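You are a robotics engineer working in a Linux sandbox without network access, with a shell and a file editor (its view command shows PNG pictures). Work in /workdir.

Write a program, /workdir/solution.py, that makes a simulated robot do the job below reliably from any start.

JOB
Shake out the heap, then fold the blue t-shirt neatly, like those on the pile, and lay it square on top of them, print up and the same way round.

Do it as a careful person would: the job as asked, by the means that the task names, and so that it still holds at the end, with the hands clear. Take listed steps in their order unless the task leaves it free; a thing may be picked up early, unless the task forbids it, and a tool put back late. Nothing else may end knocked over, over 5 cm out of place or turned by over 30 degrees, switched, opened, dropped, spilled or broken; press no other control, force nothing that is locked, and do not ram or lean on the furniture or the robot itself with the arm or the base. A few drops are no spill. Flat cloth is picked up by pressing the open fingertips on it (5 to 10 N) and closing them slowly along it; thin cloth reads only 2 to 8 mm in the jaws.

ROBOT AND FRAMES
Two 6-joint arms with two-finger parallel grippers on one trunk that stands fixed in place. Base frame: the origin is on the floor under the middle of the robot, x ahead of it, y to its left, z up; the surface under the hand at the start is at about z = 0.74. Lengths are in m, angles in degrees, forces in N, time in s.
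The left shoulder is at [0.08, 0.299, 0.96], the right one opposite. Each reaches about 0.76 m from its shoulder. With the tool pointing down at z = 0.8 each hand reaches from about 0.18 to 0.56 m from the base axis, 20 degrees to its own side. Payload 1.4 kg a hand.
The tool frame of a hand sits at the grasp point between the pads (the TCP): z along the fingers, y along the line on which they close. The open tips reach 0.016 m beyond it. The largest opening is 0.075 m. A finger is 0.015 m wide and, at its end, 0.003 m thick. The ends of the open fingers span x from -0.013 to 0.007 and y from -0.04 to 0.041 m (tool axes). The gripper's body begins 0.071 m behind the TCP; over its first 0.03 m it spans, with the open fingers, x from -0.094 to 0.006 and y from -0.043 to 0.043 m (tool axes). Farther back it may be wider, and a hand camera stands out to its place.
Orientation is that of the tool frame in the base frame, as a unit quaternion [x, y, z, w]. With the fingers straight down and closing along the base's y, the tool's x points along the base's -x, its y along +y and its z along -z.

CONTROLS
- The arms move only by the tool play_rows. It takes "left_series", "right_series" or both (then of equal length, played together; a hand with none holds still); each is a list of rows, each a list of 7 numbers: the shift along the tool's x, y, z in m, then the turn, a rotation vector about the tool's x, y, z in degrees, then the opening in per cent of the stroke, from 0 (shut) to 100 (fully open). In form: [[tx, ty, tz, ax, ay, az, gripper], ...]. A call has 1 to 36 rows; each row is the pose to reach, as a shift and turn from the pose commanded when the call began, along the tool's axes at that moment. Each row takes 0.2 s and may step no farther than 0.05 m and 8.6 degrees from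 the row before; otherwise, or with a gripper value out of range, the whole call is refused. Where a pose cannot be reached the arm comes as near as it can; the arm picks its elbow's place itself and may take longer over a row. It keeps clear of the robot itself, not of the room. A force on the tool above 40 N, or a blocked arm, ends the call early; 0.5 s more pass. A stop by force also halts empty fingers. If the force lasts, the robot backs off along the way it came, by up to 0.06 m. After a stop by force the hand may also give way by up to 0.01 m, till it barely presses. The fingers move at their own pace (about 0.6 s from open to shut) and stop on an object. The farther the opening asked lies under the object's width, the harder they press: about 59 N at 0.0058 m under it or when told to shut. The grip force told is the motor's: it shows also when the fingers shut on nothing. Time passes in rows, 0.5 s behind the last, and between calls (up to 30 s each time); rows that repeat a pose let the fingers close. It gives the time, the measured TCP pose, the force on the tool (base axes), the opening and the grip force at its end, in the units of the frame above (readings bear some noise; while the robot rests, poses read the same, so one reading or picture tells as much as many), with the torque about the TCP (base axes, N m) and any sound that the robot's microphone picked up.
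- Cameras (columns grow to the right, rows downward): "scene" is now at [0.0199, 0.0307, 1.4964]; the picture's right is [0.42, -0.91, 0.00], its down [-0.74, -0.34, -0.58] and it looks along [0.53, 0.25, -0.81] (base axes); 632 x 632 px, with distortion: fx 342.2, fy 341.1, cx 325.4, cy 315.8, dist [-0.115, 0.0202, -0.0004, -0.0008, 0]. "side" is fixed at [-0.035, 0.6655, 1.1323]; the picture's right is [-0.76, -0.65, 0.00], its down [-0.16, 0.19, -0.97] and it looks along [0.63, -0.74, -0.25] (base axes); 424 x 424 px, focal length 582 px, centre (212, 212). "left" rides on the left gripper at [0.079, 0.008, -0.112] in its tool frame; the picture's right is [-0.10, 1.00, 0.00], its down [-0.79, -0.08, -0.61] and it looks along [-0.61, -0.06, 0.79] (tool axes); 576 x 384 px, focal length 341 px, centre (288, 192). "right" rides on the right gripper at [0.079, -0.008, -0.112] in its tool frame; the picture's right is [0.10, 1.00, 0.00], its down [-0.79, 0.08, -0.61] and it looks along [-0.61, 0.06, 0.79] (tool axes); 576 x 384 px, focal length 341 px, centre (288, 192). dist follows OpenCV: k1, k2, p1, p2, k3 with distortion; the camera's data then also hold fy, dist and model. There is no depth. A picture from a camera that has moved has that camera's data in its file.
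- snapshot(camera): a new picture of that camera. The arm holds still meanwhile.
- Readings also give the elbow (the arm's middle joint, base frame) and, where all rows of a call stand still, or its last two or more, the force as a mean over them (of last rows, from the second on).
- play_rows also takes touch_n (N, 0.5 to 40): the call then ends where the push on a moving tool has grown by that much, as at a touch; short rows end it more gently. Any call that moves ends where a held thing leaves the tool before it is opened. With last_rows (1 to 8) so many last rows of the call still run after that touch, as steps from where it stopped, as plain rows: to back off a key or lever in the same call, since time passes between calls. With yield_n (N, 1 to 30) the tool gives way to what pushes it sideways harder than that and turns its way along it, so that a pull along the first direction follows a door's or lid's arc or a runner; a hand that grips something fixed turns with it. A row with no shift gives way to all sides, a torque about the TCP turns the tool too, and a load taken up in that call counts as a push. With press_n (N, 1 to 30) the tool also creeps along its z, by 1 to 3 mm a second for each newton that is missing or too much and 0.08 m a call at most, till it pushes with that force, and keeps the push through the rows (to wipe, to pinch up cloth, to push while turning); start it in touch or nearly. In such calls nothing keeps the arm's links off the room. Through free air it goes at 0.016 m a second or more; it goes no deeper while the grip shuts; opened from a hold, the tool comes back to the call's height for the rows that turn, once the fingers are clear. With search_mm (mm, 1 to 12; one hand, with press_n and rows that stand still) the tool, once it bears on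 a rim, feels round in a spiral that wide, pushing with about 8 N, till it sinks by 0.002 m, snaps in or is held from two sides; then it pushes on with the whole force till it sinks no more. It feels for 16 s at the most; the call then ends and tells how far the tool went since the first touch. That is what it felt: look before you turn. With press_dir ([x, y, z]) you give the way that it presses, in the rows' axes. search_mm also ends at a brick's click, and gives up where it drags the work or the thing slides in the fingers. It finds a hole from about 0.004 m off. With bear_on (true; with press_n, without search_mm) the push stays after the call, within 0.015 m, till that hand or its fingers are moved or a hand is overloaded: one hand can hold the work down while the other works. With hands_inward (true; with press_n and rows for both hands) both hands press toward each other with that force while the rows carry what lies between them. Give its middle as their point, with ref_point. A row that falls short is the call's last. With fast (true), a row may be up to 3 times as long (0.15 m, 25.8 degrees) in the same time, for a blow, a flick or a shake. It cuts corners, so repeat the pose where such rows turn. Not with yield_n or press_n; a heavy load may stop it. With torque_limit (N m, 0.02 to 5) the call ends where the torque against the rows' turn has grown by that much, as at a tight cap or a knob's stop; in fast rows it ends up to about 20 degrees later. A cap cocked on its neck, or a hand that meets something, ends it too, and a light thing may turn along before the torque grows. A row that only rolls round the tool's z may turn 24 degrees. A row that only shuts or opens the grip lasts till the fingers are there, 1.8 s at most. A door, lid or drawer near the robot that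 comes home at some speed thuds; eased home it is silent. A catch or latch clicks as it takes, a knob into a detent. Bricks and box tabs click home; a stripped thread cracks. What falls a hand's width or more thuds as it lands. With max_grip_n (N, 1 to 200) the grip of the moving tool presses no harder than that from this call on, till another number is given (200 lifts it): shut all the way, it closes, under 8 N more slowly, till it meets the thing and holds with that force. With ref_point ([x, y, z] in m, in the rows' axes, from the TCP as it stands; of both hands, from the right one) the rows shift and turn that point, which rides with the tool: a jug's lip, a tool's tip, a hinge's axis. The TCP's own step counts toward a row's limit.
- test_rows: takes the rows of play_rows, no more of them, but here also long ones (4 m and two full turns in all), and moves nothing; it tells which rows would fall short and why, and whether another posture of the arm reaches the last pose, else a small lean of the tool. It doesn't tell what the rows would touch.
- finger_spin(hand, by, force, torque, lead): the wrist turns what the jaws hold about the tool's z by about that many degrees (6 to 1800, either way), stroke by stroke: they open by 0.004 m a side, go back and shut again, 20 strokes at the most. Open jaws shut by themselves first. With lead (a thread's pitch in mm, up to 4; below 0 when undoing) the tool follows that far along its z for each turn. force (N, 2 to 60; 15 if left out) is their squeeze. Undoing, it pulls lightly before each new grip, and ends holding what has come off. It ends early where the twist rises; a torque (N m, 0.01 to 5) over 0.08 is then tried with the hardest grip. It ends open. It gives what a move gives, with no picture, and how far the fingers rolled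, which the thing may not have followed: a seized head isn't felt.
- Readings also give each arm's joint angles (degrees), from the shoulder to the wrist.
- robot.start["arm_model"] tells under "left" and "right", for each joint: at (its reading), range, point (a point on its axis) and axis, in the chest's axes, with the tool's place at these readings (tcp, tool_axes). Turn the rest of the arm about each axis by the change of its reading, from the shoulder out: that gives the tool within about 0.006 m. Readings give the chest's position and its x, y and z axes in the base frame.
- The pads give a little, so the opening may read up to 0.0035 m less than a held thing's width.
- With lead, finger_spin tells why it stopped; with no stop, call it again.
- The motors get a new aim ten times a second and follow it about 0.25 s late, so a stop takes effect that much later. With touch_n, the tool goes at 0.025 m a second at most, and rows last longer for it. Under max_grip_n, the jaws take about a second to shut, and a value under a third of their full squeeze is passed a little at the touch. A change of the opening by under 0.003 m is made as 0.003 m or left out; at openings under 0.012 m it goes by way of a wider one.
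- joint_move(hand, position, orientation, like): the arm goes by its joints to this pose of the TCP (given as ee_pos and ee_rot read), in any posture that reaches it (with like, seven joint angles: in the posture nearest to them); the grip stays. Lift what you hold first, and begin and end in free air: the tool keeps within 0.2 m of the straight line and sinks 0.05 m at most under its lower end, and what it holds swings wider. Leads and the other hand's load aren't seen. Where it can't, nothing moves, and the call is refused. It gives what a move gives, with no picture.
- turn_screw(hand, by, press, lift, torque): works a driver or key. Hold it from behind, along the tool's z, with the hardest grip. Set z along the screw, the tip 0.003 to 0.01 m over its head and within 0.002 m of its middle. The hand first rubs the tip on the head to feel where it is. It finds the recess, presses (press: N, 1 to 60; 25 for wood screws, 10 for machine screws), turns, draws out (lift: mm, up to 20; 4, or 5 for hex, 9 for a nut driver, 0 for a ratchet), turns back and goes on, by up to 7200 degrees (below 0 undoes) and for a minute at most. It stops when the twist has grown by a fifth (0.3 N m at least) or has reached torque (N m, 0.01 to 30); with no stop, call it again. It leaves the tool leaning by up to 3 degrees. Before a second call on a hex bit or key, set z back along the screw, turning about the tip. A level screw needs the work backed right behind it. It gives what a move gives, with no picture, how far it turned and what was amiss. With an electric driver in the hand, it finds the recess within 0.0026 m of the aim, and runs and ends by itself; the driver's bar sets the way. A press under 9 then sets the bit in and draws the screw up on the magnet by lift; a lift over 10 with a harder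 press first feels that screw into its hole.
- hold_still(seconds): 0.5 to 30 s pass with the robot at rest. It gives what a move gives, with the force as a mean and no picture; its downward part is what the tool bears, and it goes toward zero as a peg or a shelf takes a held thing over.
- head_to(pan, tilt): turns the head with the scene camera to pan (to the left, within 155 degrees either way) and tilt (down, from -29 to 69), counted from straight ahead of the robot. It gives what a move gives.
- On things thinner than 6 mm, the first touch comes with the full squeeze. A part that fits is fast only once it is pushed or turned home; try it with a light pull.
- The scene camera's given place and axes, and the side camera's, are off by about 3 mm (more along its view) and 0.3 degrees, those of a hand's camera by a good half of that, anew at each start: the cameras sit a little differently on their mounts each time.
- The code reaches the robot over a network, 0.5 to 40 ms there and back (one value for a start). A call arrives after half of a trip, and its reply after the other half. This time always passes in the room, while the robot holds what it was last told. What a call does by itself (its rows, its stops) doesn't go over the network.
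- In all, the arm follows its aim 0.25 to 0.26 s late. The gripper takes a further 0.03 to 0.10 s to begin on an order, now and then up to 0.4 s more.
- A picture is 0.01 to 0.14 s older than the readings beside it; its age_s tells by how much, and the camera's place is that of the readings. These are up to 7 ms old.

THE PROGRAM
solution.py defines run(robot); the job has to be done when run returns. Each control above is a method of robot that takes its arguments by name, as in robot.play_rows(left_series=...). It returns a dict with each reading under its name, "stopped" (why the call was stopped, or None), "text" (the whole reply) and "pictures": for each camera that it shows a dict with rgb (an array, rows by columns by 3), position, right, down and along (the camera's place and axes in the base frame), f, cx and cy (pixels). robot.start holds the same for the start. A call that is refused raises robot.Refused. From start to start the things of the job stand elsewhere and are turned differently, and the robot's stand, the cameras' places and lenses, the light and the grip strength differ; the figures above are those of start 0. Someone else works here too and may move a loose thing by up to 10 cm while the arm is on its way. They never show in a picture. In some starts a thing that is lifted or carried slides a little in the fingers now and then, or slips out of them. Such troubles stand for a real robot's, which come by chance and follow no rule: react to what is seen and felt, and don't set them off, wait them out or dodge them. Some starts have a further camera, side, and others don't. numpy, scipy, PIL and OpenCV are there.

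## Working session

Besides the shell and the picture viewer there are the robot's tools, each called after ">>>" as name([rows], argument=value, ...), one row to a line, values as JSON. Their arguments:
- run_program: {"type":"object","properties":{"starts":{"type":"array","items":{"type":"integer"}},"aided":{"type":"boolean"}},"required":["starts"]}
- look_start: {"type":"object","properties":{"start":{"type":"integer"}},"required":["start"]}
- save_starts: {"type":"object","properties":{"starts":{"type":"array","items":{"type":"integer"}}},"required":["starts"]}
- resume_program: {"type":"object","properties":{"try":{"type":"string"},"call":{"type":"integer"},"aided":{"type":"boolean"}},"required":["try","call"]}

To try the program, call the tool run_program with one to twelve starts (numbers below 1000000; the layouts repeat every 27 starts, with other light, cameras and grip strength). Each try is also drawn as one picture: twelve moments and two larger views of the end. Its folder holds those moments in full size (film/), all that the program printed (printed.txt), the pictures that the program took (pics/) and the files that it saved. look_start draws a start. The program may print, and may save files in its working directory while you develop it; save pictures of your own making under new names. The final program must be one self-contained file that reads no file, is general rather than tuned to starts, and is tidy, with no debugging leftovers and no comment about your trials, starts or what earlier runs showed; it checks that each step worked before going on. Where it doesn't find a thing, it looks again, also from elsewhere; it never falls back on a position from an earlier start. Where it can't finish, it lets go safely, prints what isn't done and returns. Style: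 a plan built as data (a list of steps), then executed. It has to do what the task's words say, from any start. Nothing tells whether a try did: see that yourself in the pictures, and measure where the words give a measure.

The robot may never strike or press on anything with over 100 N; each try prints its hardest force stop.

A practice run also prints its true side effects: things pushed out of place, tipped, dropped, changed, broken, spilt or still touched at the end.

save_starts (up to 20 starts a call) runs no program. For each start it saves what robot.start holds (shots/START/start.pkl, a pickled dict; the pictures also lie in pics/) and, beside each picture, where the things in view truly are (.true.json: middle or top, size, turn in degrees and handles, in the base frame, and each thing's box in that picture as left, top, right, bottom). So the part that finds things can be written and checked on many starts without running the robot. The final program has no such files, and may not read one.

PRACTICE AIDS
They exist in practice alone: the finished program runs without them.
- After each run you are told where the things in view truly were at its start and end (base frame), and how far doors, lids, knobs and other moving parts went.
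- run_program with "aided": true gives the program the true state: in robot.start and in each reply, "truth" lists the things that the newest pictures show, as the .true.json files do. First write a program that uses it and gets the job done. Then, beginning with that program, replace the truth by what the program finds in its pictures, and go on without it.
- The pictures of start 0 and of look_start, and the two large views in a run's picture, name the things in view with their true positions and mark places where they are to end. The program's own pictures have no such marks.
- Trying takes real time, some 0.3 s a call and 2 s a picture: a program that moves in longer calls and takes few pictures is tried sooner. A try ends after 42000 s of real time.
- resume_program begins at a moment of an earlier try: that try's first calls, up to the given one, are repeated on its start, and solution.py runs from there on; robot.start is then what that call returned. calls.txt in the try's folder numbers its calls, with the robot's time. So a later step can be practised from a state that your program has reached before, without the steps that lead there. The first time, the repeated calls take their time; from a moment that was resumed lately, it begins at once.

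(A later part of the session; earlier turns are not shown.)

```bash
cd /workdir; mkdir -p tmp; python3 -c "
from PIL import Image, ImageDraw
for k,rng in enumerate([range(0,9),range(9,18),range(18,27)]):
    W=Image.new('RGB',(632*3,632*3))
    for j,i in enumerate(rng):
        im=Image.open(f'shots/{i}/pics/000_scene.png').convert('RGB')
        ImageDraw.Draw(im).text((5,5),str(i),fill=(255,0,0),font_size=30)
        W.paste(im,(632*(j%3),632*(j//3)))
    W.save(f'tmp/m{k}.jpg',quality=88)
"; python3 -c "
import json
for i in range(27):
    t=json.load(open(f'shots/{i}/pics/000_left.true.json'))
    for th in t['things']:
        if th['name']=='blue t-shirt': print(i,th['centre'],th['own_corners'],th['neck'])
    for c in ['left','right','side']:
        t=json.load(open(f'shots/{i}/pics/000_{c}.true.json'))
        if i in (8,13,25,15,23): print('   ',c,[(th['name'],th['centre'],th.get('yaw')) for th in t['things']])
"
```

```text
0 [0.52, 0.261, 0.775] [[0.525, 0.341, 0.742], [0.543, 0.266, 0.741], [0.422, 0.244, 0.741], [0.593, 0.322, 0.743]] [0.467, 0.17, 0.741]
1 [0.448, 0.26, 0.777] [[0.38, 0.248, 0.742], [0.425, 0.277, 0.742], [0.559, 0.27, 0.741], [0.434, 0.197, 0.745]] [0.482, 0.253, 0.797]
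2 [0.448, 0.26, 0.777] [[0.38, 0.248, 0.742], [0.425, 0.277, 0.742], [0.559, 0.27, 0.741], [0.434, 0.197, 0.745]] [0.482, 0.253, 0.797]
3 [0.498, 0.26, 0.777] [[0.43, 0.248, 0.742], [0.475, 0.278, 0.742], [0.609, 0.27, 0.741], [0.484, 0.197, 0.745]] [0.532, 0.253, 0.797]
4 [0.47, 0.261, 0.775] [[0.475, 0.341, 0.742], [0.493, 0.266, 0.741], [0.372, 0.244, 0.741], [0.543, 0.322, 0.743]] [0.417, 0.17, 0.741]
5 [0.47, 0.261, 0.775] [[0.475, 0.342, 0.742], [0.493, 0.266, 0.741], [0.372, 0.244, 0.741], [0.543, 0.322, 0.743]] [0.417, 0.17, 0.741]
6 [0.47, 0.261, 0.775] [[0.475, 0.341, 0.742], [0.493, 0.266, 0.741], [0.372, 0.244, 0.741], [0.543, 0.322, 0.743]] [0.417, 0.17, 0.741]
7 [0.52, 0.311, 0.775] [[0.525, 0.392, 0.742], [0.543, 0.316, 0.741], [0.422, 0.294, 0.741], [0.593, 0.372, 0.743]] [0.467, 0.22, 0.741]
8 [0.383, 0.284, 0.777] [[0.423, 0.341, 0.742], [0.412, 0.288, 0.742], [0.312, 0.199, 0.741], [0.348, 0.339, 0.745]] [0.354, 0.265, 0.797]
    left [('blue t-shirt', [0.383, 0.284, 0.777], None)]
    right [('blue t-shirt', [0.383, 0.284, 0.777], None)]
    side [('blue t-shirt', [0.383, 0.284, 0.777], None)]
9 [0.472, 0.28, 0.777] [[0.54, 0.292, 0.742], [0.495, 0.262, 0.742], [0.361, 0.27, 0.741], [0.486, 0.343, 0.745]] [0.438, 0.287, 0.797]
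10 [0.448, 0.31, 0.777] [[0.38, 0.298, 0.742], [0.425, 0.328, 0.742], [0.559, 0.32, 0.741], [0.434, 0.247, 0.745]] [0.482, 0.303, 0.797]
11 [0.448, 0.31, 0.777] [[0.38, 0.298, 0.742], [0.425, 0.328, 0.742], [0.559, 0.32, 0.741], [0.434, 0.247, 0.745]] [0.482, 0.303, 0.797]
12 [0.498, 0.26, 0.777] [[0.43, 0.248, 0.742], [0.475, 0.277, 0.742], [0.609, 0.27, 0.741], [0.484, 0.197, 0.745]] [0.532, 0.253, 0.797]
13 [0.383, 0.284, 0.777] [[0.423, 0.341, 0.742], [0.412, 0.288, 0.742], [0.312, 0.199, 0.741], [0.348, 0.339, 0.745]] [0.355, 0.265, 0.797]
    left [('blue t-shirt', [0.383, 0.284, 0.777], None)]
    right [('blue t-shirt', [0.383, 0.284, 0.777], None)]
    side [('blue t-shirt', [0.383, 0.284, 0.777], None)]
14 [0.47, 0.311, 0.775] [[0.475, 0.392, 0.742], [0.493, 0.316, 0.741], [0.372, 0.294, 0.741], [0.543, 0.372, 0.743]] [0.417, 0.22, 0.741]
15 [0.383, 0.284, 0.777] [[0.423, 0.341, 0.742], [0.412, 0.288, 0.742], [0.312, 0.199, 0.741], [0.348, 0.339, 0.745]] [0.355, 0.265, 0.797]
    left [('blue t-shirt', [0.383, 0.284, 0.777], None), ('folded blue t-shirt', [0.723, -0.145, 0.762], -34.0), ('shirt board', [0.724, -0.151, 0.746], -33.0), ('folded blue t-shirt', [0.73, -0.143, 0.783], -31.0)]
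    right [('blue t-shirt', [0.383, 0.284, 0.777], None), ('folded blue t-shirt', [0.723, -0.145, 0.762], -34.0), ('shirt board', [0.724, -0.151, 0.746], -33.0), ('folded blue t-shirt', [0.73, -0.143, 0.783], -31.0)]
    side [('blue t-shirt', [0.383, 0.284, 0.777], None), ('folded blue t-shirt', [0.723, -0.145, 0.762], -34.0), ('shirt board', [0.724, -0.151, 0.746], -33.0), ('folded blue t-shirt', [0.73, -0.143, 0.783], -31.0)]
16 [0.498, 0.26, 0.777] [[0.43, 0.248, 0.742], [0.475, 0.277, 0.742], [0.609, 0.27, 0.741], [0.484, 0.197, 0.745]] [0.532, 0.253, 0.797]
17 [0.5, 0.278, 0.775] [[0.496, 0.198, 0.742], [0.477, 0.274, 0.741], [0.598, 0.295, 0.741], [0.427, 0.218, 0.743]] [0.553, 0.37, 0.741]
18 [0.47, 0.311, 0.775] [[0.475, 0.392, 0.742], [0.493, 0.316, 0.741], [0.372, 0.294, 0.741], [0.543, 0.372, 0.743]] [0.417, 0.22, 0.741]
19 [0.5, 0.279, 0.775] [[0.495, 0.198, 0.742], [0.477, 0.274, 0.741], [0.598, 0.296, 0.741], [0.427, 0.218, 0.743]] [0.553, 0.37, 0.741]
20 [0.448, 0.31, 0.777] [[0.38, 0.298, 0.742], [0.425, 0.327, 0.742], [0.559, 0.32, 0.741], [0.434, 0.247, 0.745]] [0.482, 0.303, 0.797]
21 [0.47, 0.311, 0.775] [[0.475, 0.391, 0.742], [0.493, 0.316, 0.741], [0.372, 0.294, 0.741], [0.543, 0.372, 0.743]] [0.417, 0.22, 0.741]
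22 [0.47, 0.261, 0.775] [[0.475, 0.341, 0.742], [0.493, 0.266, 0.741], [0.372, 0.244, 0.741], [0.543, 0.322, 0.743]] [0.417, 0.17, 0.741]
23 [0.383, 0.284, 0.777] [[0.423, 0.341, 0.742], [0.412, 0.288, 0.742], [0.312, 0.199, 0.741], [0.348, 0.339, 0.745]] [0.355, 0.265, 0.797]
    left [('blue t-shirt', [0.383, 0.284, 0.777], None), ('shirt board', [0.714, -0.097, 0.746], -54.0), ('folded blue t-shirt', [0.715, -0.09, 0.762], -56.0), ('folded blue t-shirt', [0.723, -0.091, 0.783], -53.0)]
    right [('blue t-shirt', [0.383, 0.284, 0.777], None), ('shirt board', [0.714, -0.097, 0.746], -54.0), ('folded blue t-shirt', [0.715, -0.09, 0.762], -56.0), ('folded blue t-shirt', [0.723, -0.091, 0.783], -53.0)]
    side [('blue t-shirt', [0.383, 0.284, 0.777], None), ('shirt board', [0.714, -0.097, 0.746], -54.0), ('folded blue t-shirt', [0.715, -0.09, 0.762], -56.0), ('folded blue t-shirt', [0.723, -0.091, 0.783], -53.0)]
24 [0.45, 0.278, 0.775] [[0.446, 0.198, 0.742], [0.427, 0.274, 0.741], [0.548, 0.295, 0.741], [0.377, 0.218, 0.743]] [0.503, 0.37, 0.741]
25 [0.383, 0.284, 0.777] [[0.423, 0.341, 0.742], [0.412, 0.288, 0.742], [0.312, 0.199, 0.741], [0.348, 0.339, 0.745]] [0.355, 0.265, 0.797]
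    left [('blue t-shirt', [0.383, 0.284, 0.777], None)]
    right [('blue t-shirt', [0.383, 0.284, 0.777], None)]
    side [('blue t-shirt', [0.383, 0.284, 0.777], None)]
26 [0.47, 0.311, 0.775] [[0.475, 0.391, 0.742], [0.493, 0.316, 0.741], [0.372, 0.294, 0.741], [0.543, 0.372, 0.743]] [0.417, 0.22, 0.741]
```

View /workdir/tmp/m0.jpg

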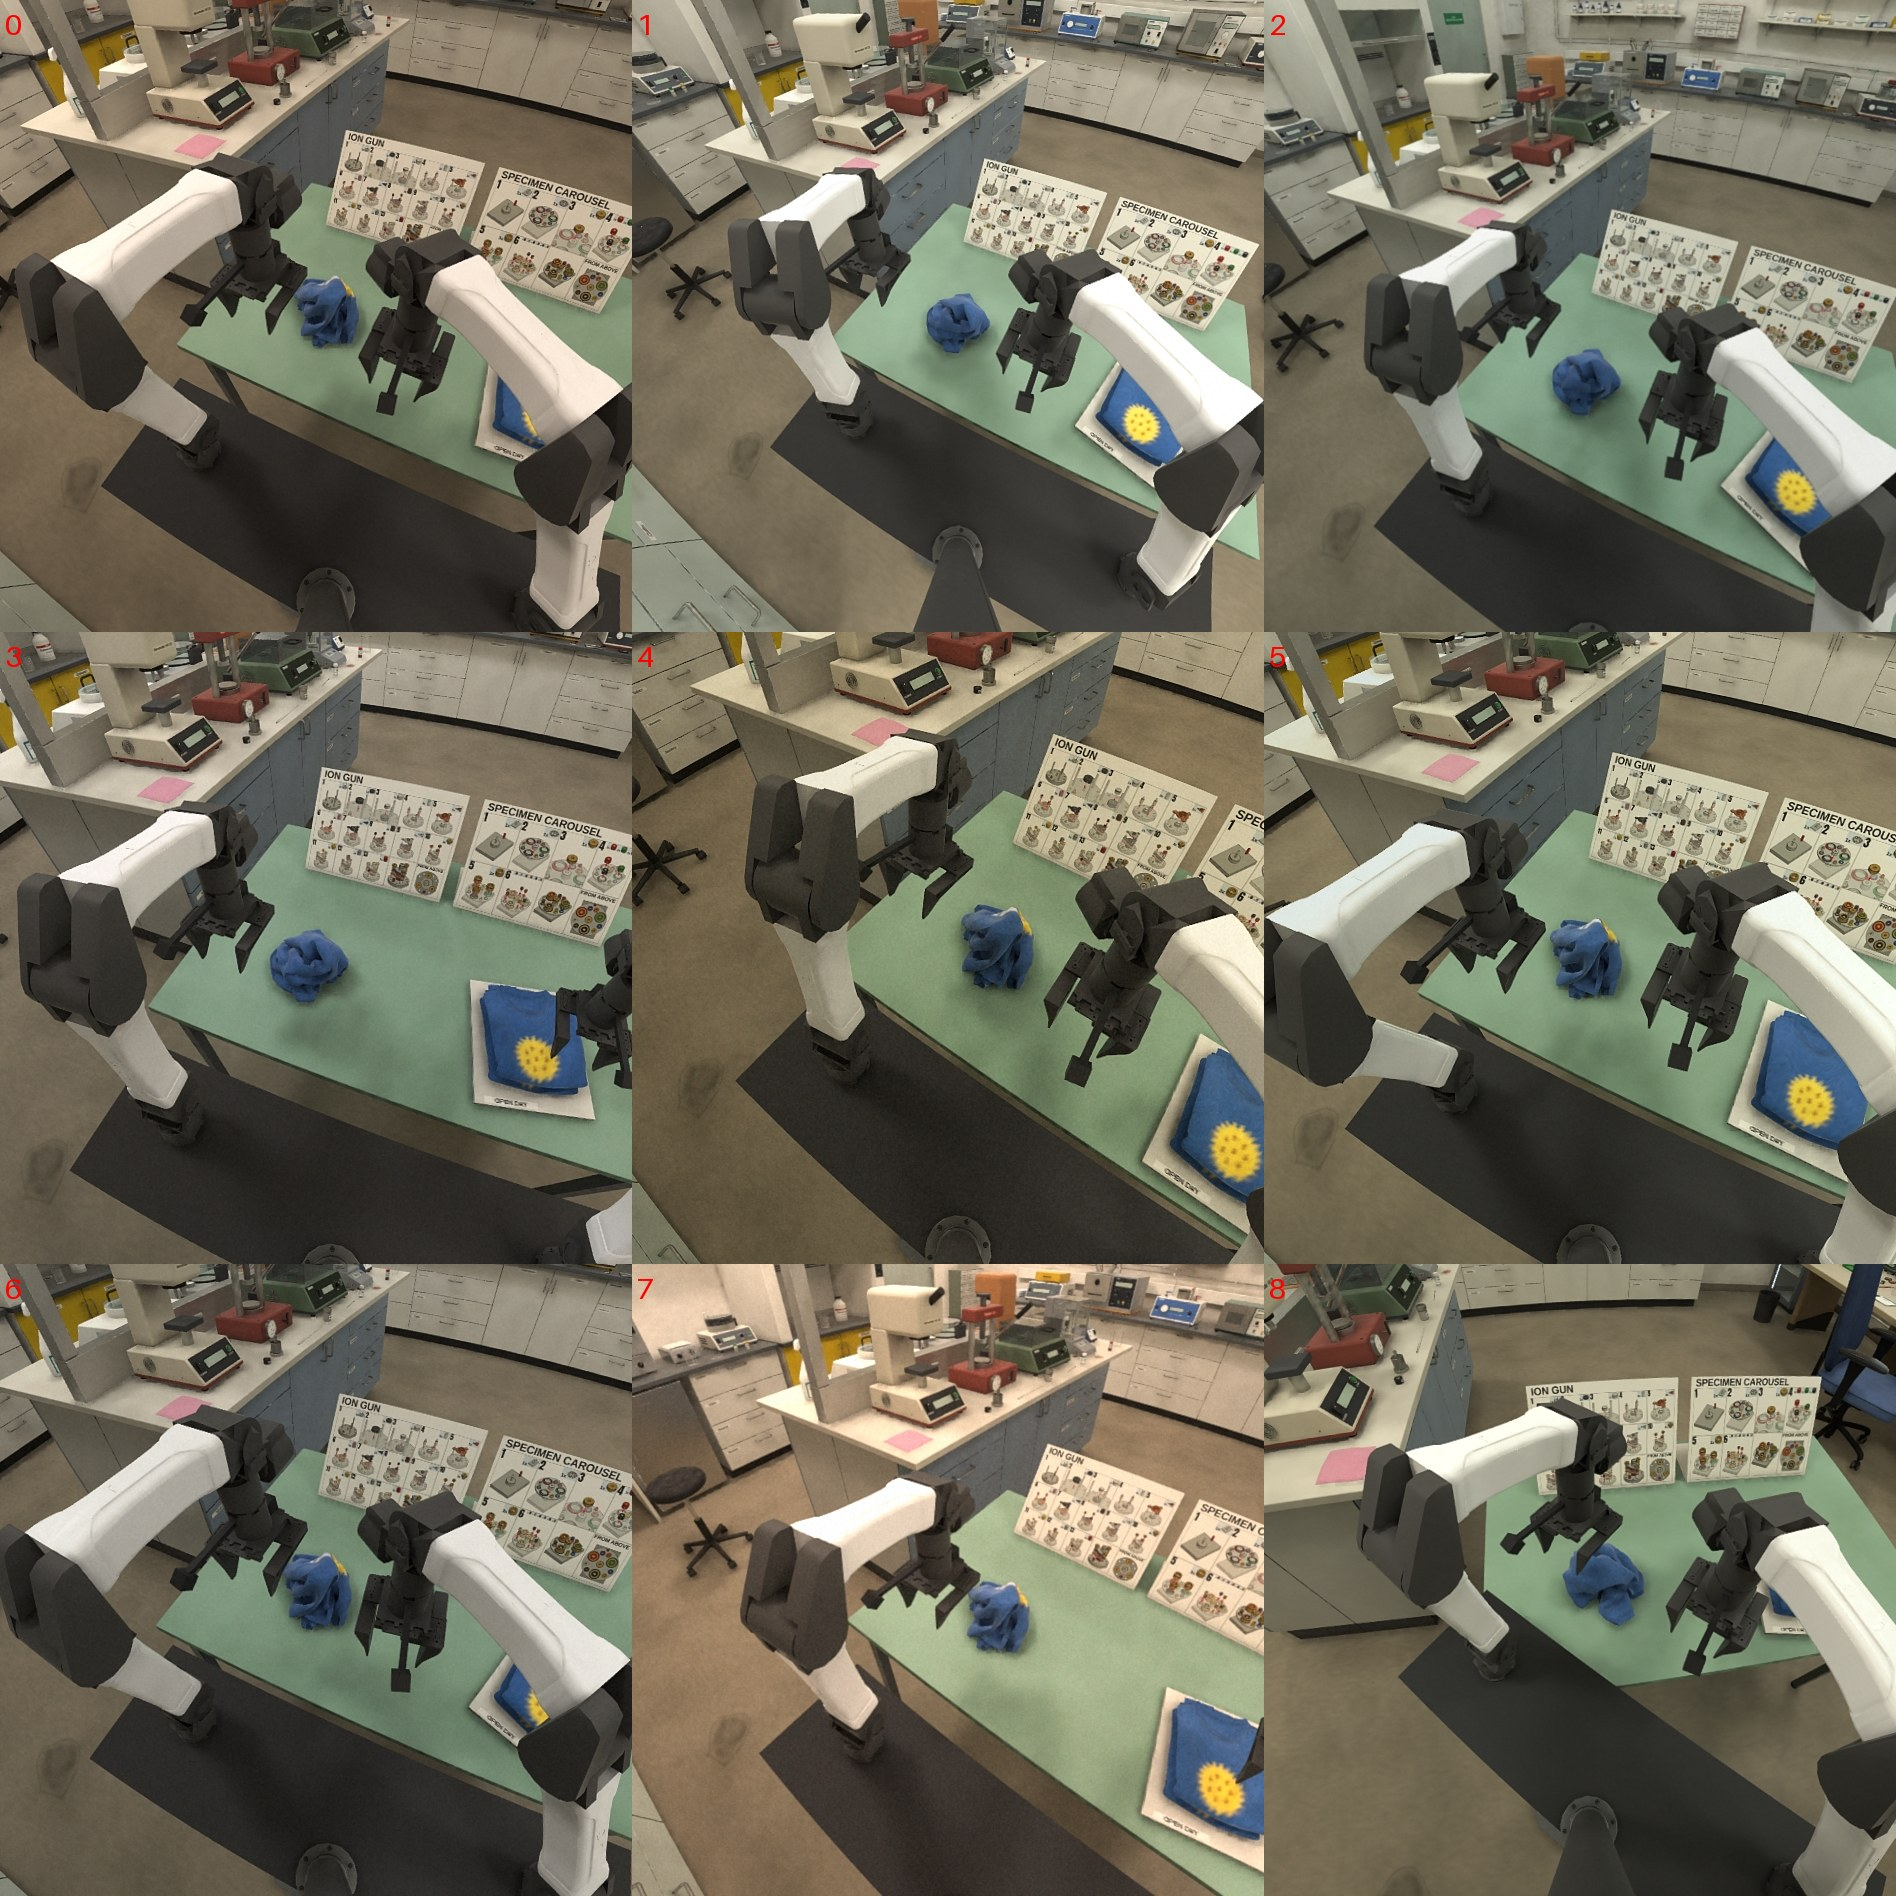

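View /workdir/tmp/m1.jpg

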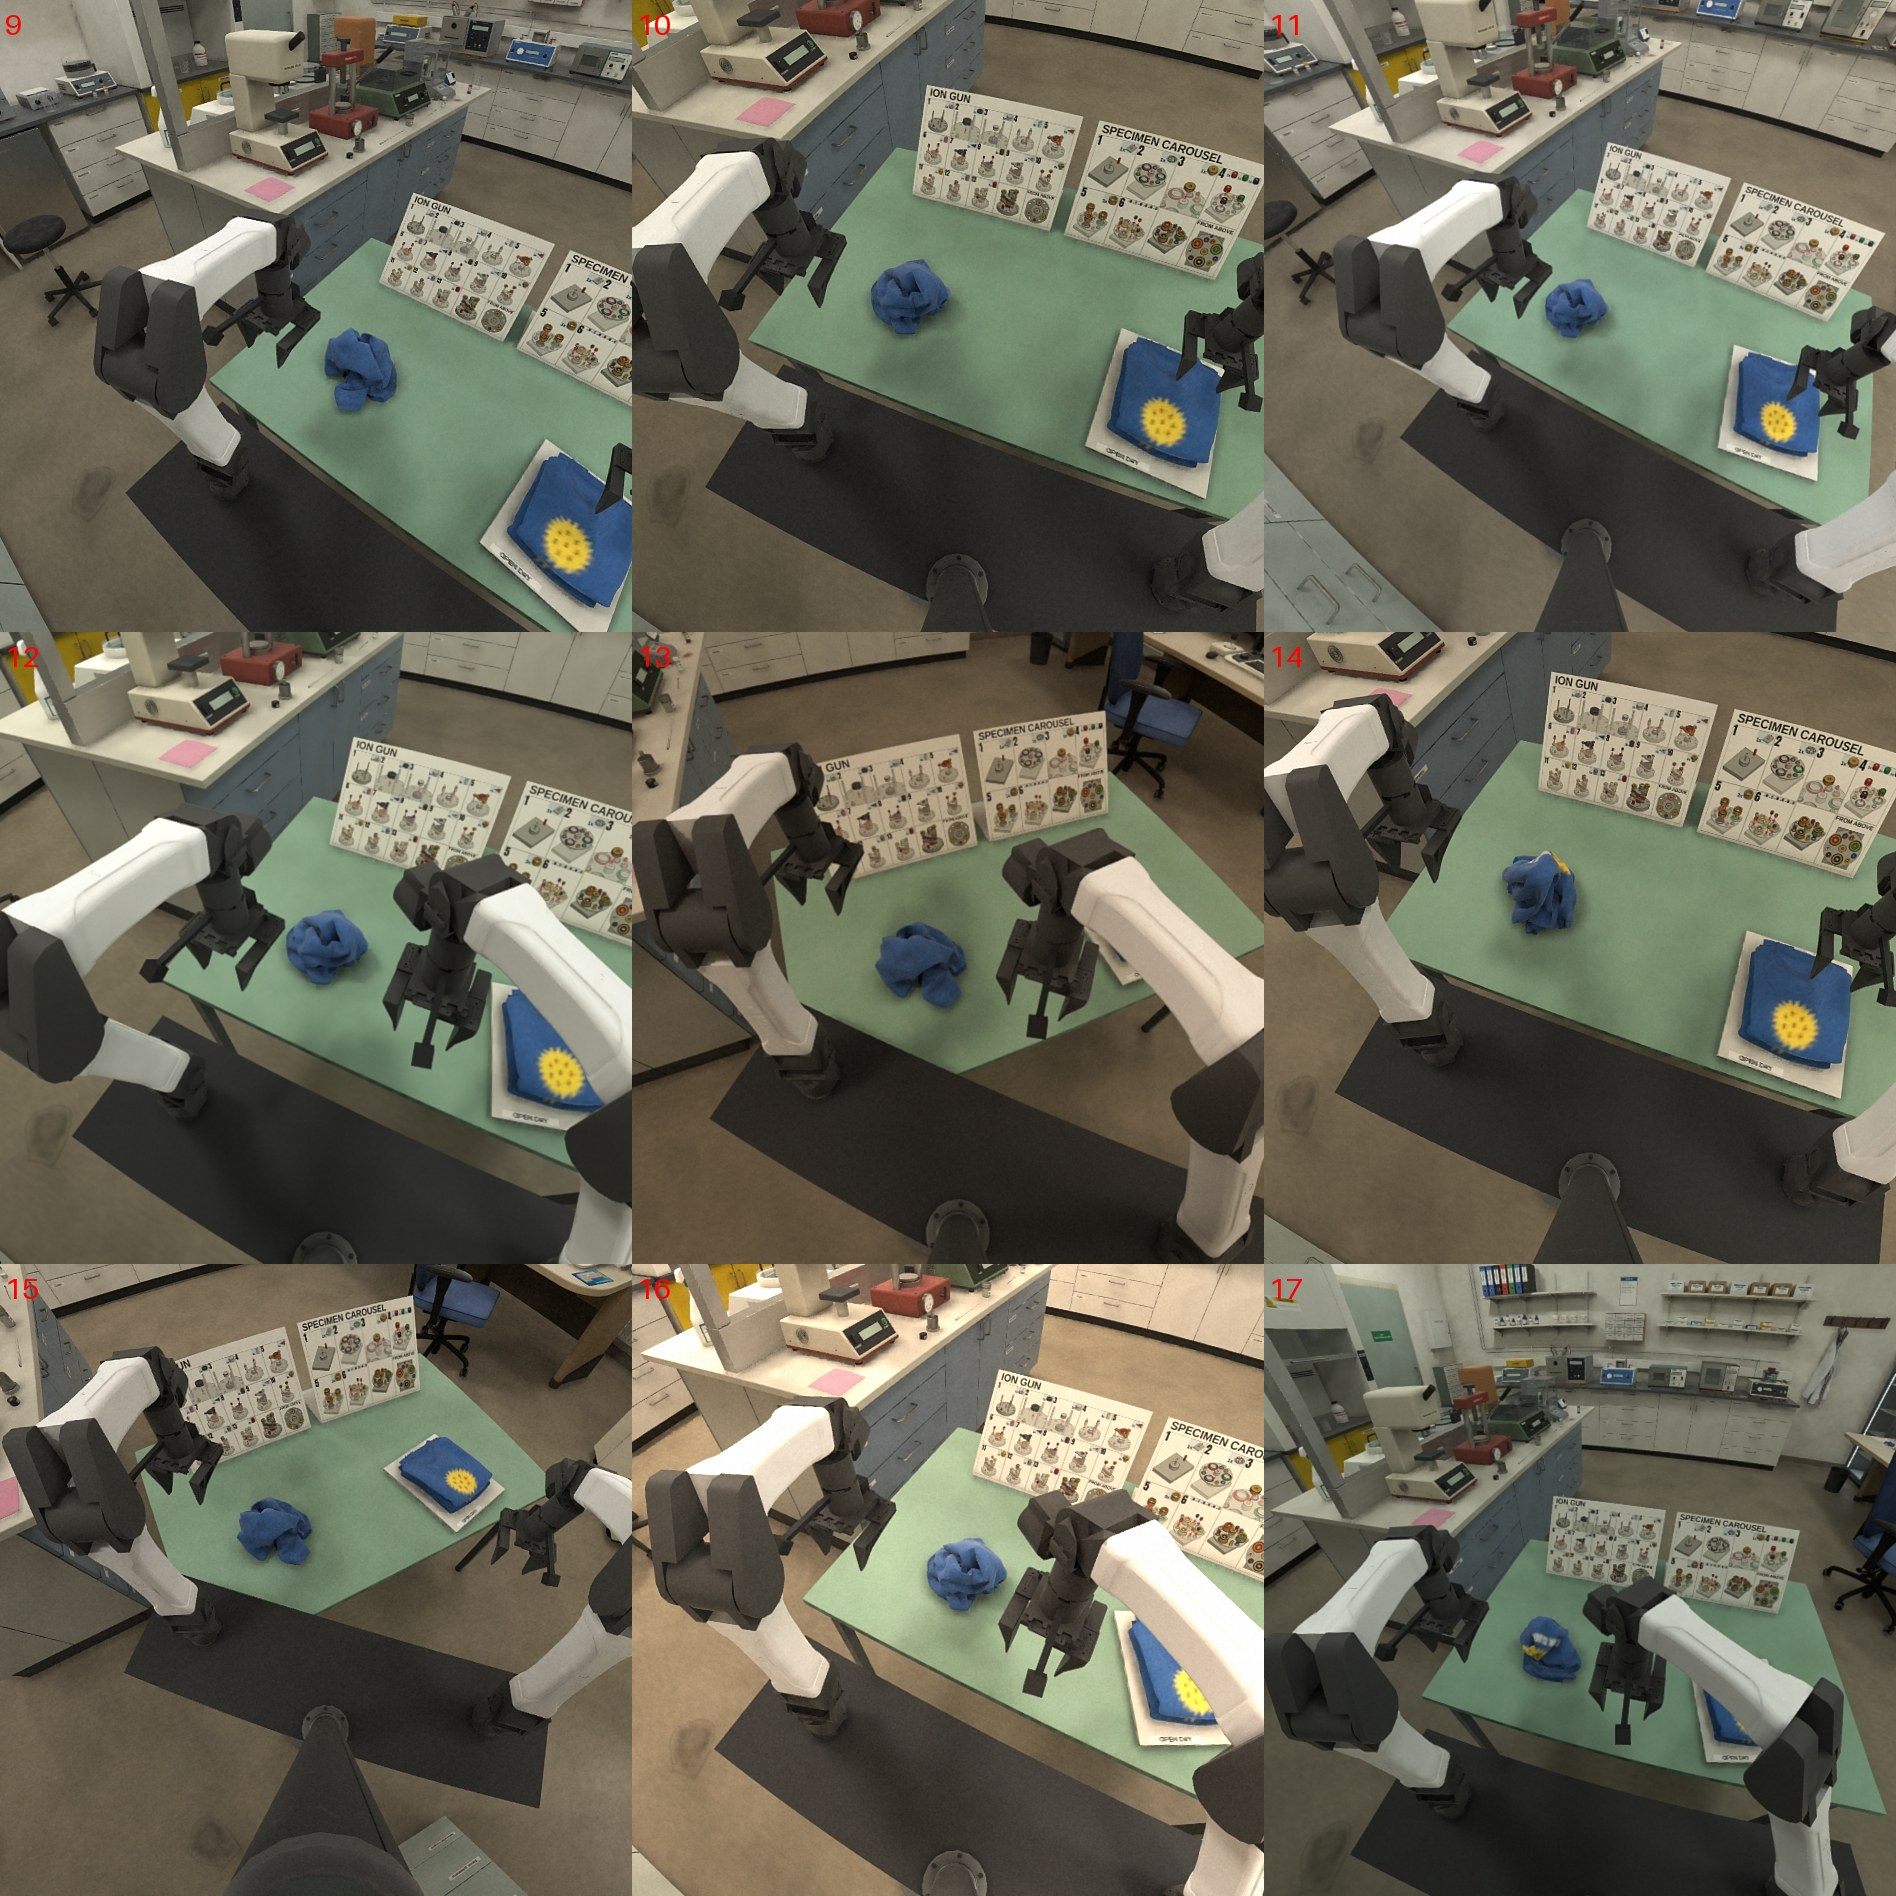

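```bash
cd /workdir; mkdir -p dev; cat > dev/geo.py <<'EOF'
import numpy as np, cv2, json, pickle
from scipy.spatial.transform import Rotation as Rot
def project(cam, P):
    P=np.asarray(P,float); d=P-np.asarray(cam['position'])
    z=d@np.asarray(cam['along']); x=d@np.asarray(cam['right'])/z; y=d@np.asarray(cam['down'])/z
    if cam.get('dist') is not None:
        k1,k2,p1,p2,k3=cam['dist']; r2=x*x+y*y; r2=np.minimum(r2,4)
        s=1+k1*r2+k2*r2**2+k3*r2**3
        x,y=x*s+2*p1*x*y+p2*(r2+2*x*x), y*s+p1*(r2+2*y*y)+2*p2*x*y
    u=cam['f']*x+cam['cx']; v=cam.get('fy',cam['f'])*y+cam['cy']
    u=np.where(z>0.01,u,-1e4)
    return np.stack([u,v],-1)
def top(cam,z=0.74,xr=(0.1,1.2),yr=(-0.8,0.9),res=0.002,grid=True):
    xs=np.arange(xr[1],xr[0],-res); ys=np.arange(yr[1],yr[0],-res)
    X,Y=np.meshgrid(xs,ys,indexing='ij')
    uv=project(cam,np.stack([X,Y,np.full_like(X,z)],-1)).astype(np.float32)
    im=cv2.remap(cam['rgb'],uv[...,0],uv[...,1],cv2.INTER_CUBIC)
    if grid:
        for x in np.arange(np.ceil(xr[0]*10)/10,xr[1],0.1):
            r=int(round((xr[1]-x)/res)); cv2.putText(im,f'{x:.1f}',(0,r),0,0.4,(255,0,0))
            for y in np.arange(np.ceil(yr[0]*10)/10,yr[1],0.1):
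                c=int(round((yr[1]-y)/res)); cv2.circle(im,(c,r),1,(255,0,0),-1)
        for y in np.arange(np.ceil(yr[0]*10)/10,yr[1],0.1):
            c=int(round((yr[1]-y)/res)); cv2.putText(im,f'{y:.1f}',(c-10,12),0,0.4,(255,0,0))
    return im
def load(path):
    cam=json.load(open(path.replace('.png','.json'))); cam['rgb']=cv2.imread(path)[...,::-1].copy(); return cam
def save(path,im): cv2.imwrite(path,im[...,::-1])
EOF
python3 -c "
import sys; sys.path.insert(0,'dev')
from geo import *
ims=[top(load(f'shots/{i}/pics/000_scene.png')) for i in (10,15,3,23)]
save('tmp/a.jpg',np.vstack([np.hstack(ims[:2]),np.hstack(ims[2:])]))
for i in range(27):
    c=load(f'shots/{i}/pics/000_scene.png'); l=load(f'shots/{i}/pics/000_left.png');print(i,c['rgb'].shape,c['f'],c['position'],c.get('dist'),l['rgb'].shape,l['f'],l.get('dist'))
"
```

```text
0 (632, 632, 3) 342.2 [0.0199, 0.0307, 1.4964] [-0.115, 0.0202, -0.0004, -0.0008, 0] (384, 576, 3) 340.7 None
1 (632, 632, 3) 293.3 [0.0178, 0.0334, 1.4956] [-0.115, 0.0202, -0.0004, -0.0008, 0] (384, 576, 3) 340.7 None
2 (632, 632, 3) 315.6 [0.0259, 0.0367, 1.508] [-0.115, 0.0202, -0.0004, -0.0008, 0] (384, 576, 3) 340.7 None
3 (632, 632, 3) 372.1 [0.0238, 0.0271, 1.4991] [-0.115, 0.0202, -0.0004, -0.0008, 0] (384, 576, 3) 340.7 None
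4 (632, 632, 3) 391.3 [0.0114, 0.0413, 1.494] [-0.115, 0.0202, -0.0004, -0.0008, 0] (384, 576, 3) 340.7 None
5 (632, 632, 3) 372.0 [0.0191, 0.032, 1.4962] [-0.115, 0.0202, -0.0004, -0.0008, 0] (384, 576, 3) 340.7 None
6 (632, 632, 3) 357.7 [0.0198, 0.0309, 1.4963] [-0.115, 0.0202, -0.0004, -0.0008, 0] (384, 576, 3) 340.7 None
7 (632, 632, 3) 353.2 [0.0167, 0.0502, 1.5043] [-0.115, 0.0202, -0.0004, -0.0008, 0] (384, 576, 3) 340.7 None
8 (632, 632, 3) 345.3 [0.0081, 0.041, 1.4909] [-0.115, 0.0202, -0.0004, -0.0008, 0] (384, 576, 3) 340.7 None
9 (632, 632, 3) 344.1 [0.0173, 0.0477, 1.5055] [-0.115, 0.0202, -0.0004, -0.0008, 0] (384, 576, 3) 340.7 None
10 (632, 632, 3) 371.1 [0.0179, 0.025, 1.4916] [-0.115, 0.0202, -0.0004, -0.0008, 0] (384, 576, 3) 340.7 None
11 (632, 632, 3) 299.3 [0.0159, 0.0339, 1.4937] [-0.115, 0.0202, -0.0004, -0.0008, 0] (384, 576, 3) 340.7 None
12 (632, 632, 3) 389.4 [0.0191, 0.0318, 1.4961] [-0.115, 0.0202, -0.0004, -0.0008, 0] (384, 576, 3) 340.7 None
13 (632, 632, 3) 377.1 [0.0181, 0.0285, 1.4934] [-0.115, 0.0202, -0.0004, -0.0008, 0] (384, 576, 3) 340.7 None
14 (632, 632, 3) 383.7 [0.014, 0.0222, 1.4869] [-0.115, 0.0202, -0.0004, -0.0008, 0] (384, 576, 3) 340.7 None
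15 (632, 632, 3) 303.9 [0.0082, 0.0169, 1.4809] [-0.115, 0.0202, -0.0004, -0.0008, 0] (384, 576, 3) 340.7 None
16 (632, 632, 3) 379.5 [0.0178, 0.0337, 1.4956] [-0.115, 0.0202, -0.0004, -0.0008, 0] (384, 576, 3) 340.7 None
17 (632, 632, 3) 296.5 [0.0347, 0.0213, 1.513] [-0.115, 0.0202, -0.0004, -0.0008, 0] (384, 576, 3) 340.7 None
18 (632, 632, 3) 334.0 [0.0037, 0.0346, 1.4839] [-0.115, 0.0202, -0.0004, -0.0008, 0] (384, 576, 3) 340.7 None
19 (632, 632, 3) 329.8 [0.0194, 0.0449, 1.5056] [-0.115, 0.0202, -0.0004, -0.0008, 0] (384, 576, 3) 340.7 None
20 (632, 632, 3) 344.0 [0.0169, 0.0331, 1.4944] [-0.115, 0.0202, -0.0004, -0.0008, 0] (384, 576, 3) 340.7 None
21 (632, 632, 3) 305.6 [0.0174, 0.0328, 1.4947] [-0.115, 0.0202, -0.0004, -0.0008, 0] (384, 576, 3) 340.7 None
22 (632, 632, 3) 348.0 [0.0195, 0.0317, 1.4965] [-0.115, 0.0202, -0.0004, -0.0008, 0] (384, 576, 3) 340.7 None
23 (632, 632, 3) 300.0 [0.0099, 0.0177, 1.4813] [-0.115, 0.0202, -0.0004, -0.0008, 0] (384, 576, 3) 340.7 None
24 (632, 632, 3) 357.9 [0.0192, 0.0311, 1.4958] [-0.115, 0.0202, -0.0004, -0.0008, 0] (384, 576, 3) 340.7 None
25 (632, 632, 3) 343.8 [0.0146, 0.0311, 1.4911] [-0.115, 0.0202, -0.0004, -0.0008, 0] (384, 576, 3) 340.7 None
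26 (632, 632, 3) 359.8 [0.0166, 0.0354, 1.4953] [-0.115, 0.0202, -0.0004, -0.0008, 0] (384, 576, 3) 340.7 None
```

View /workdir/tmp/a.jpg

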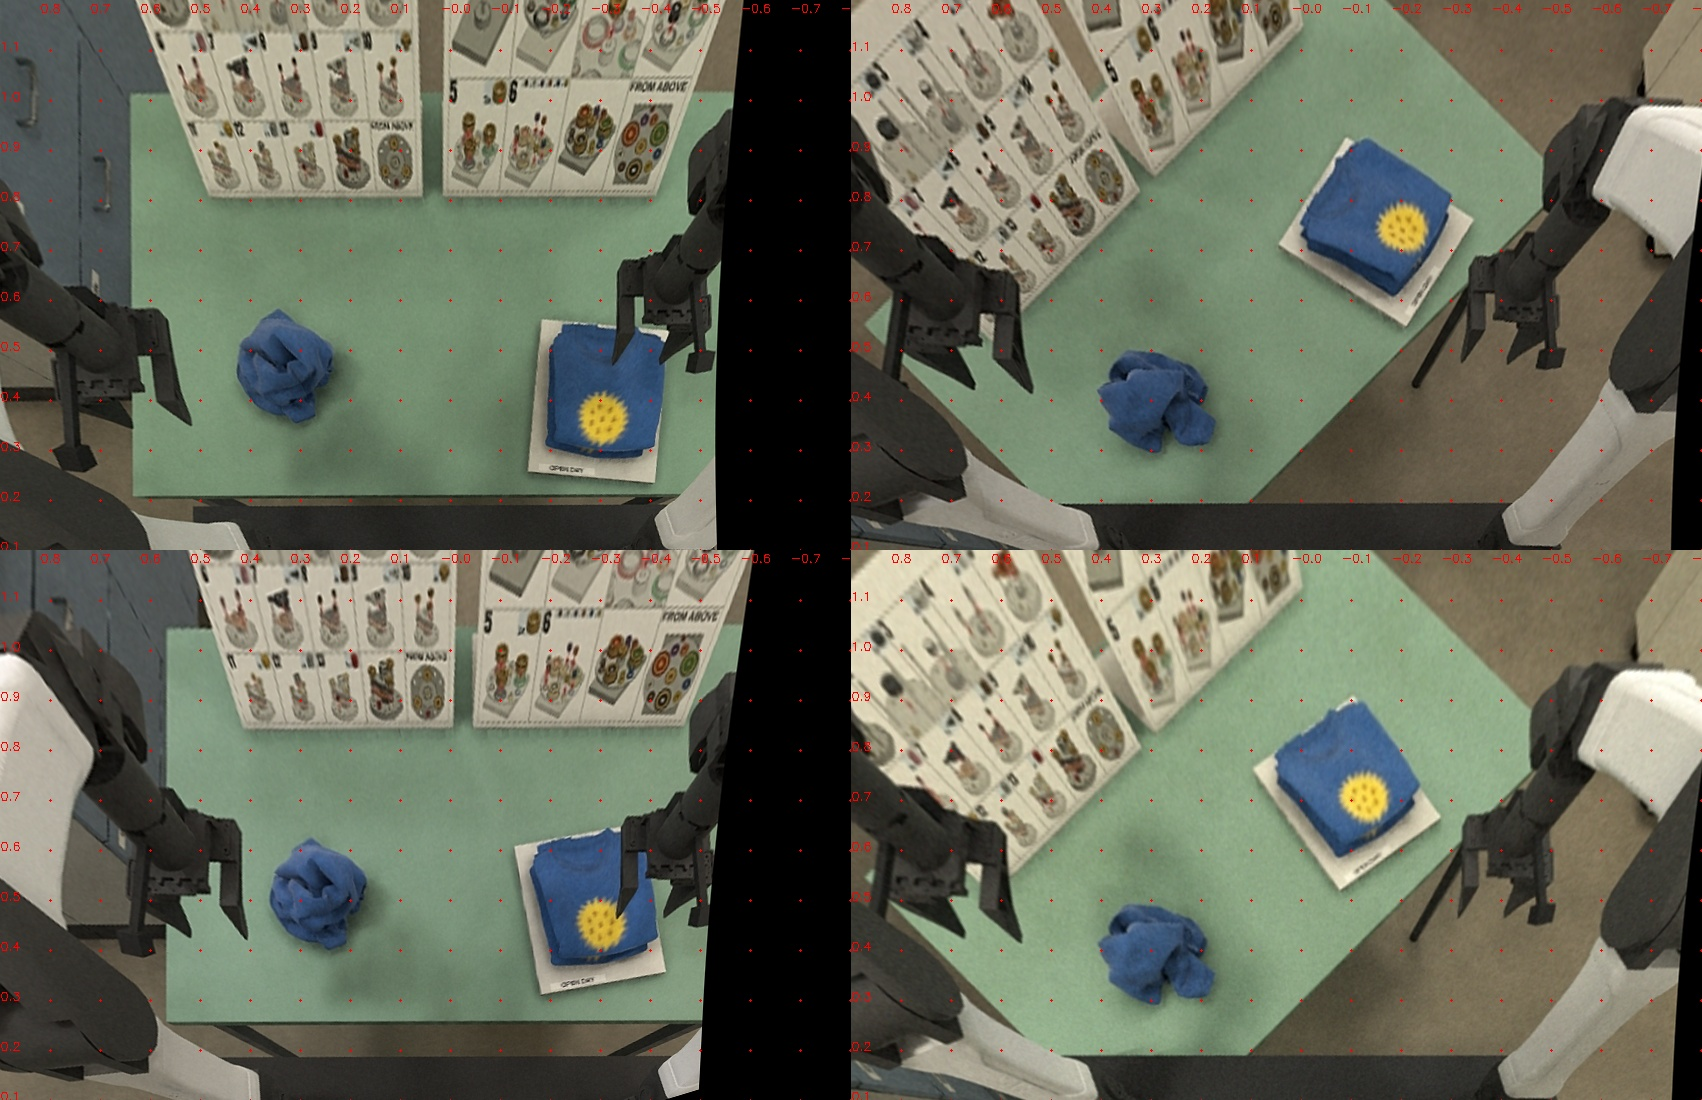

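```bash
cd /workdir; cat > dev/kin.py <<'EOF'
import numpy as np, pickle
from scipy.spatial.transform import Rotation as Rot
def rodr(a,t):
    K=np.array([[0,-a[2],a[1]],[a[2],0,-a[0]],[-a[1],a[0],0]])
    return np.eye(3)+np.sin(t)*K+(1-np.cos(t))*K@K
class Kin:
    def __init__(s,m,chest=(0,0,0.96)):
        s.at=np.array(m['at']); s.rng=np.array(m['range']); s.pt=np.array(m['point'])+chest; s.ax=np.array(m['axis'])
        s.tcp=np.array(m['tcp'])+chest; s.R=np.array(m['tool_axes']).T
    def fk(s,q):
        R=np.eye(3); t=np.zeros(3); pts=[];axs=[]
        for i in range(7):
            pts.append(R@s.pt[i]+t); axs.append(R@s.ax[i])
            if i==2: continue
            Q=rodr(s.ax[i],np.radians(q[i]-s.at[i])); t=t+R@(s.pt[i]-Q@s.pt[i]); R=R@Q
        return R@s.tcp+t,R@s.R,np.array(pts),np.array(axs)
if __name__=='__main__':
    st=pickle.load(open('shots/0/start.pkl','rb'))
    np.set_printoptions(precision=4,suppress=True)
    for h in ('left','right'):
        k=Kin(st['arm_model'][h])
        p,R,pts,axs=k.fk([0,0,0,90,0,90,0]); print(h,p,'\n',R,'\n',pts,'\n',axs)
EOF
python3 dev/kin.py
```

```text
left [0.5653 0.3    1.24  ] 
 [[-0.0001 -0.      1.    ]
 [ 0.      1.      0.    ]
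 [-1.      0.     -0.0001]] 
 [[0.06   0.3    0.9191]
 [0.08   0.3    0.96  ]
 [0.08   0.3    0.96  ]
 [0.08   0.3    1.224 ]
 [0.325  0.2999 1.284 ]
 [0.399  0.3    1.3235]
 [0.4343 0.3    1.284 ]] 
 [[ 0.      0.     -1.    ]
 [ 0.      1.      0.    ]
 [ 0.      0.      0.    ]
 [ 0.      1.      0.    ]
 [ 0.      1.     -0.    ]
 [ 0.0001 -0.      0.9999]
 [-1.     -0.      0.0001]]
right [ 0.5654 -0.3001  1.2398] 
 [[-0.0002  0.      1.    ]
 [-0.      1.     -0.    ]
 [-1.      0.     -0.0002]] 
 [[ 0.06   -0.3     0.9191]
 [ 0.08   -0.3     0.96  ]
 [ 0.08   -0.3     0.96  ]
 [ 0.08   -0.3     1.224 ]
 [ 0.3251 -0.3     1.284 ]
 [ 0.399  -0.3     1.3234]
 [ 0.4344 -0.3     1.2839]] 
 [[ 0.      0.      1.    ]
 [-0.      1.      0.    ]
 [ 0.      0.      0.    ]
 [-0.      1.     -0.    ]
 [-0.      1.     -0.    ]
 [-0.0002  0.     -0.9999]
 [ 1.     -0.     -0.0002]]
```

```bash
cd /workdir; cat > dev/lib0.py <<'EOF'
import time, pickle
import numpy as np, cv2
from scipy.spatial.transform import Rotation as Rot
np.set_printoptions(precision=3, suppress=True)
BASE={'left':np.array([0.06,0.3]),'right':np.array([0.06,-0.3])}
def tool(yaw=0,tilt=0,head=None):
    """yaw: heading of tool -x; tilt toward heading head"""
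    R=Rot.from_euler('z',yaw,degrees=True)*Rot.from_quat([0,1,0,0])
    h=np.radians(yaw if head is None else head)
    return Rot.from_rotvec(np.radians(tilt)*np.array([np.sin(h),-np.cos(h),0]))*R
class Bot:
    def __init__(s,robot):
        s.r=robot; s.last=robot.start; s.grip={h:(100 if s.last[h+'_gripper_width']>0.03 else 0) for h in BASE}; s.t0=time.time()
    def pos(s,h): return np.array(s.last[h+'_ee_pos'])
    def rot(s,h): return Rot.from_quat(s.last[h+'_ee_rot'])
    def call(s,name,verbose=False,**kw):
        t=time.time(); o=getattr(s.r,name)(**kw)
        if 'left_ee_pos' in o: s.last=o
        l=s.last
        print(name,{k:v for k,v in kw.items() if 'series' not in k},'real %.1f'%(time.time()-t),'t',l['time'],'stop',o.get('stopped'),list(o.get('pictures',{})))
        for h in BASE:
            if h+'_series' in kw: print('   ',h,l[h+'_ee_pos'],'F',l[h+'_wrist_force'],'w',l[h+'_gripper_width'],'q',l[h+'_joint angles'])
        if verbose: print(o['text'])
        return o
    def rows(s,h,poses):
        p0,R0=s.pos(h),s.rot(h)
        return [[*map(float,R0.inv().apply(p-p0)),*map(float,(R0.inv()*R).as_rotvec(degrees=True)),float(g)] for p,R,g in poses]
    def move(s,step=0.04,turn=7.5,hold=0,verbose=False,opts={},**tg):
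        n=1; T={}
        for h,t in tg.items():
            p=np.array(t[0],float) if t[0] is not None else s.pos(h); R=t[1] if len(t)>1 and t[1] is not None else s.rot(h)
            if len(t)>2: s.grip[h]=t[2]
            T[h]=(p,R); n=max(n,int(np.ceil(np.linalg.norm(p-s.pos(h))/step)),int(np.ceil(np.degrees((s.rot(h).inv()*R).magnitude())/turn)))
        kw={}
        for h,(p,R) in T.items():
            p0,R0=s.pos(h),s.rot(h); rv=(R0.inv()*R).as_rotvec()
            poses=[(p0+(p-p0)*k/n,R0*Rot.from_rotvec(rv*k/n),s.grip[h]) for k in range(1,n+1)]
            kw[h+'_series']=s.rows(h,poses+poses[-1:]*hold)
        return s.call('play_rows',verbose=verbose,**kw,**opts)
    def snap(s,c='scene'):
        return s.call('snapshot',camera=c)['pictures'][c]
EOF
cat > dev/e1.py <<'EOF'
def run(robot):
    b=Bot(robot)
    heap=[t for t in robot.start['truth'] if t['name']=='blue t-shirt'][0] if isinstance(robot.start['truth'],list) else None
    print(robot.start['truth'])
    b.move(left=([0.2,0.55,1.0],tool(50)),right=([0.2,-0.55,1.0],tool(-50)),verbose=True)
    b.call('head_to',pan=10,tilt=58,verbose=True)
    b.snap()
    c=np.array(heap['centre'])
    b.move(left=([c[0],c[1],0.92],tool(0,15)),right=([0.38,-0.3,0.98],tool(0,0)))
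    b.snap('right')
    b.move(left=([c[0],c[1],0.79],tool(0,15)))
    b.move(left=(None,None,0),hold=3,verbose=True)
    b.move(left=([0.4,0.2,1.0],tool(-10,30)),right=([0.2,-0.5,1.0],tool(-40)))
    b.move(left=([0.4,0.15,1.35],tool(-20,80)),verbose=True)
    b.snap()
    b.snap('side')
EOF
cat dev/lib0.py dev/e1.py > solution.py
```

```text
(no output)
```

>>> run_program(starts=[10], aided=true)

```text
start 10: the program ran to its end; ended at 18 s after 11 calls; force stops 0; side effects: open day tee is still touched; picture: runs/003_start10/film.png
truly, at the start (base frame, m): blue t-shirt middle [0.448, 0.31, 0.777], its own corners (two of the hem, then the upper outer ends) [[0.38, 0.298, 0.742], [0.425, 0.328, 0.742], [0.559, 0.32, 0.741], [0.434, 0.247, 0.745]], the middle of its top edge [0.482, 0.303, 0.797], 16% lying open; folded blue t-shirt middle [0.401, -0.295, 0.783], turned -94.0 degrees; folded blue t-shirt middle [0.395, -0.288, 0.762], turned -97.0 degrees; shirt board middle [0.39, -0.292, 0.746], turned -95.0 degrees
truly, at the end (base frame, m): blue t-shirt middle [0.409, 0.135, 1.255], its own corners (two of the hem, then the upper outer ends) [[0.372, 0.178, 1.024], [0.4, 0.123, 1.122], [0.496, 0.126, 1.331], [0.431, 0.058, 1.133]], the middle of its top edge [0.453, 0.12, 1.392], 11% lying open; folded blue t-shirt middle [0.401, -0.295, 0.783], turned -94.0 degrees; folded blue t-shirt middle [0.395, -0.288, 0.762], turned -97.0 degrees; shirt board middle [0.39, -0.292, 0.746], turned -95.0 degrees
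 []
    left [0.454, 0.3125, 0.7982] F [0.6, 1.7, 2.1] w 0.0749 q [-1.8, 33.3, 0.0, 103.9, 28.1, 89.7, -1.6]
play_rows {} real 71.5 t 13.4 stop None []
    left [0.4641, 0.3129, 0.7979] F [1.5, -0.1, 1.9] w 0.0073 q [-1.7, 33.3, 0.0, 104.2, 25.1, 89.9, -1.7]
time: 13.4
left_ee_pos: [0.4641, 0.3129, 0.7979]
left_ee_rot: [-0.001, 0.989, 0.004, 0.15]
left_wrist_force: [1.5, -0.1, 1.9]
left_mean force: [1.4, 0.62, 2.47]
left_moment: [0.01, 0.1, 0.05]
left_gripper_width: 0.0073
left_gripper_force: 11.9
left_joint angles: [-1.7, 33.3, 0.0, 104.2, 25.1, 89.9, -1.7]
left_elbow: [0.2251, 0.305, 1.181]
right_ee_pos: [0.3771, -0.3022, 0.9822]
right_ee_rot: [-0.007, 1.0, 0.004, 0.004]
right_wrist_force: [-8.0, -0.8, -3.9]
right_mean force: [-8.08, -0.11, -3.86]
right_moment: [-0.01, -0.05, 0.03]
right_gripper_width: 0.0749
right_gripper_force: 0.1
right_joint angles: [-0.4, 19.3, 0.0, 81.4, 78.8, 89.6, -1.2]
right_elbow: [0.1671, -0.3011, 1.2088]
left joints allow a turn about the tool's z of: [120.0, -120.0]
chest position: [-0.0001, 0.0001, 0.9601]
chest axes: [[1.0, 0.0, 0.0], [0.0, 1.0, 0.0], [0.0, 0.0, 1.0]]
head pan, tilt: [10.0, 58.0]
play_rows {} real 24.0 t 15.3 stop None []
    left [0.4004, 0.1971, 0.9836] F [-1.2, 1.2, -3.3] w 0.0073 q [17.5, 1.0, 0.0, 104.8, 45.0, 92.9, 5.4]
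    right [0.2024, -0.4951, 0.9951] F [-3.2, 2.9, -3.2] w 0.0749 q [-51.6, 3.0, 0.0, 98.1, 79.2, 90.5, -10.4]
play_rows {} real 31.2 t 17.8 stop None []
    left [0.3991, 0.1495, 1.3571] F [-2.3, 2.7, -6.6] w 0.007 q [27.3, -1.2, 0.0, 45.4, 55.6, 98.2, 2.2]
time: 17.8
left_ee_pos: [0.3991, 0.1495, 1.3571]
left_ee_rot: [0.121, 0.755, -0.111, 0.635]
left_wrist_force: [-2.3, 2.7, -6.6]
left_moment: [-0.14, -0.08, 0.01]
left_gripper_width: 0.007
left_gripper_force: 11.3
left_joint angles: [27.3, -1.2, 0.0, 45.4, 55.6, 98.2, 2.2]
left_elbow: [0.073, 0.2928, 1.224]
right_ee_pos: [0.2002, -0.4955, 0.9955]
right_ee_rot: [0.347, 0.938, -0.001, -0.007]
right_wrist_force: [-2.4, 3.4, -4.2]
right_moment: [-0.05, 0.0, -0.04]
right_gripper_width: 0.0749
right_gripper_force: 0.1
right_joint angles: [-52.0, 3.0, 0.0, 98.1, 79.5, 90.5, -11.3]
right_elbow: [0.081, -0.3271, 1.2239]
left joints allow a turn about the tool's z of: [120.0, -110.0]
chest position: [-0.0001, 0.0001, 0.9601]
chest axes: [[1.0, 0.0, 0.0], [0.0, 1.0, 0.0], [0.0, 0.0, 1.0]]
head pan, tilt: [10.0, 58.0]
snapshot {'camera': 'scene'} real 1.0 t 17.8 stop None ['scene']
snapshot {'camera': 'side'} real 1.0 t 17.8 stop None ['side']
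```

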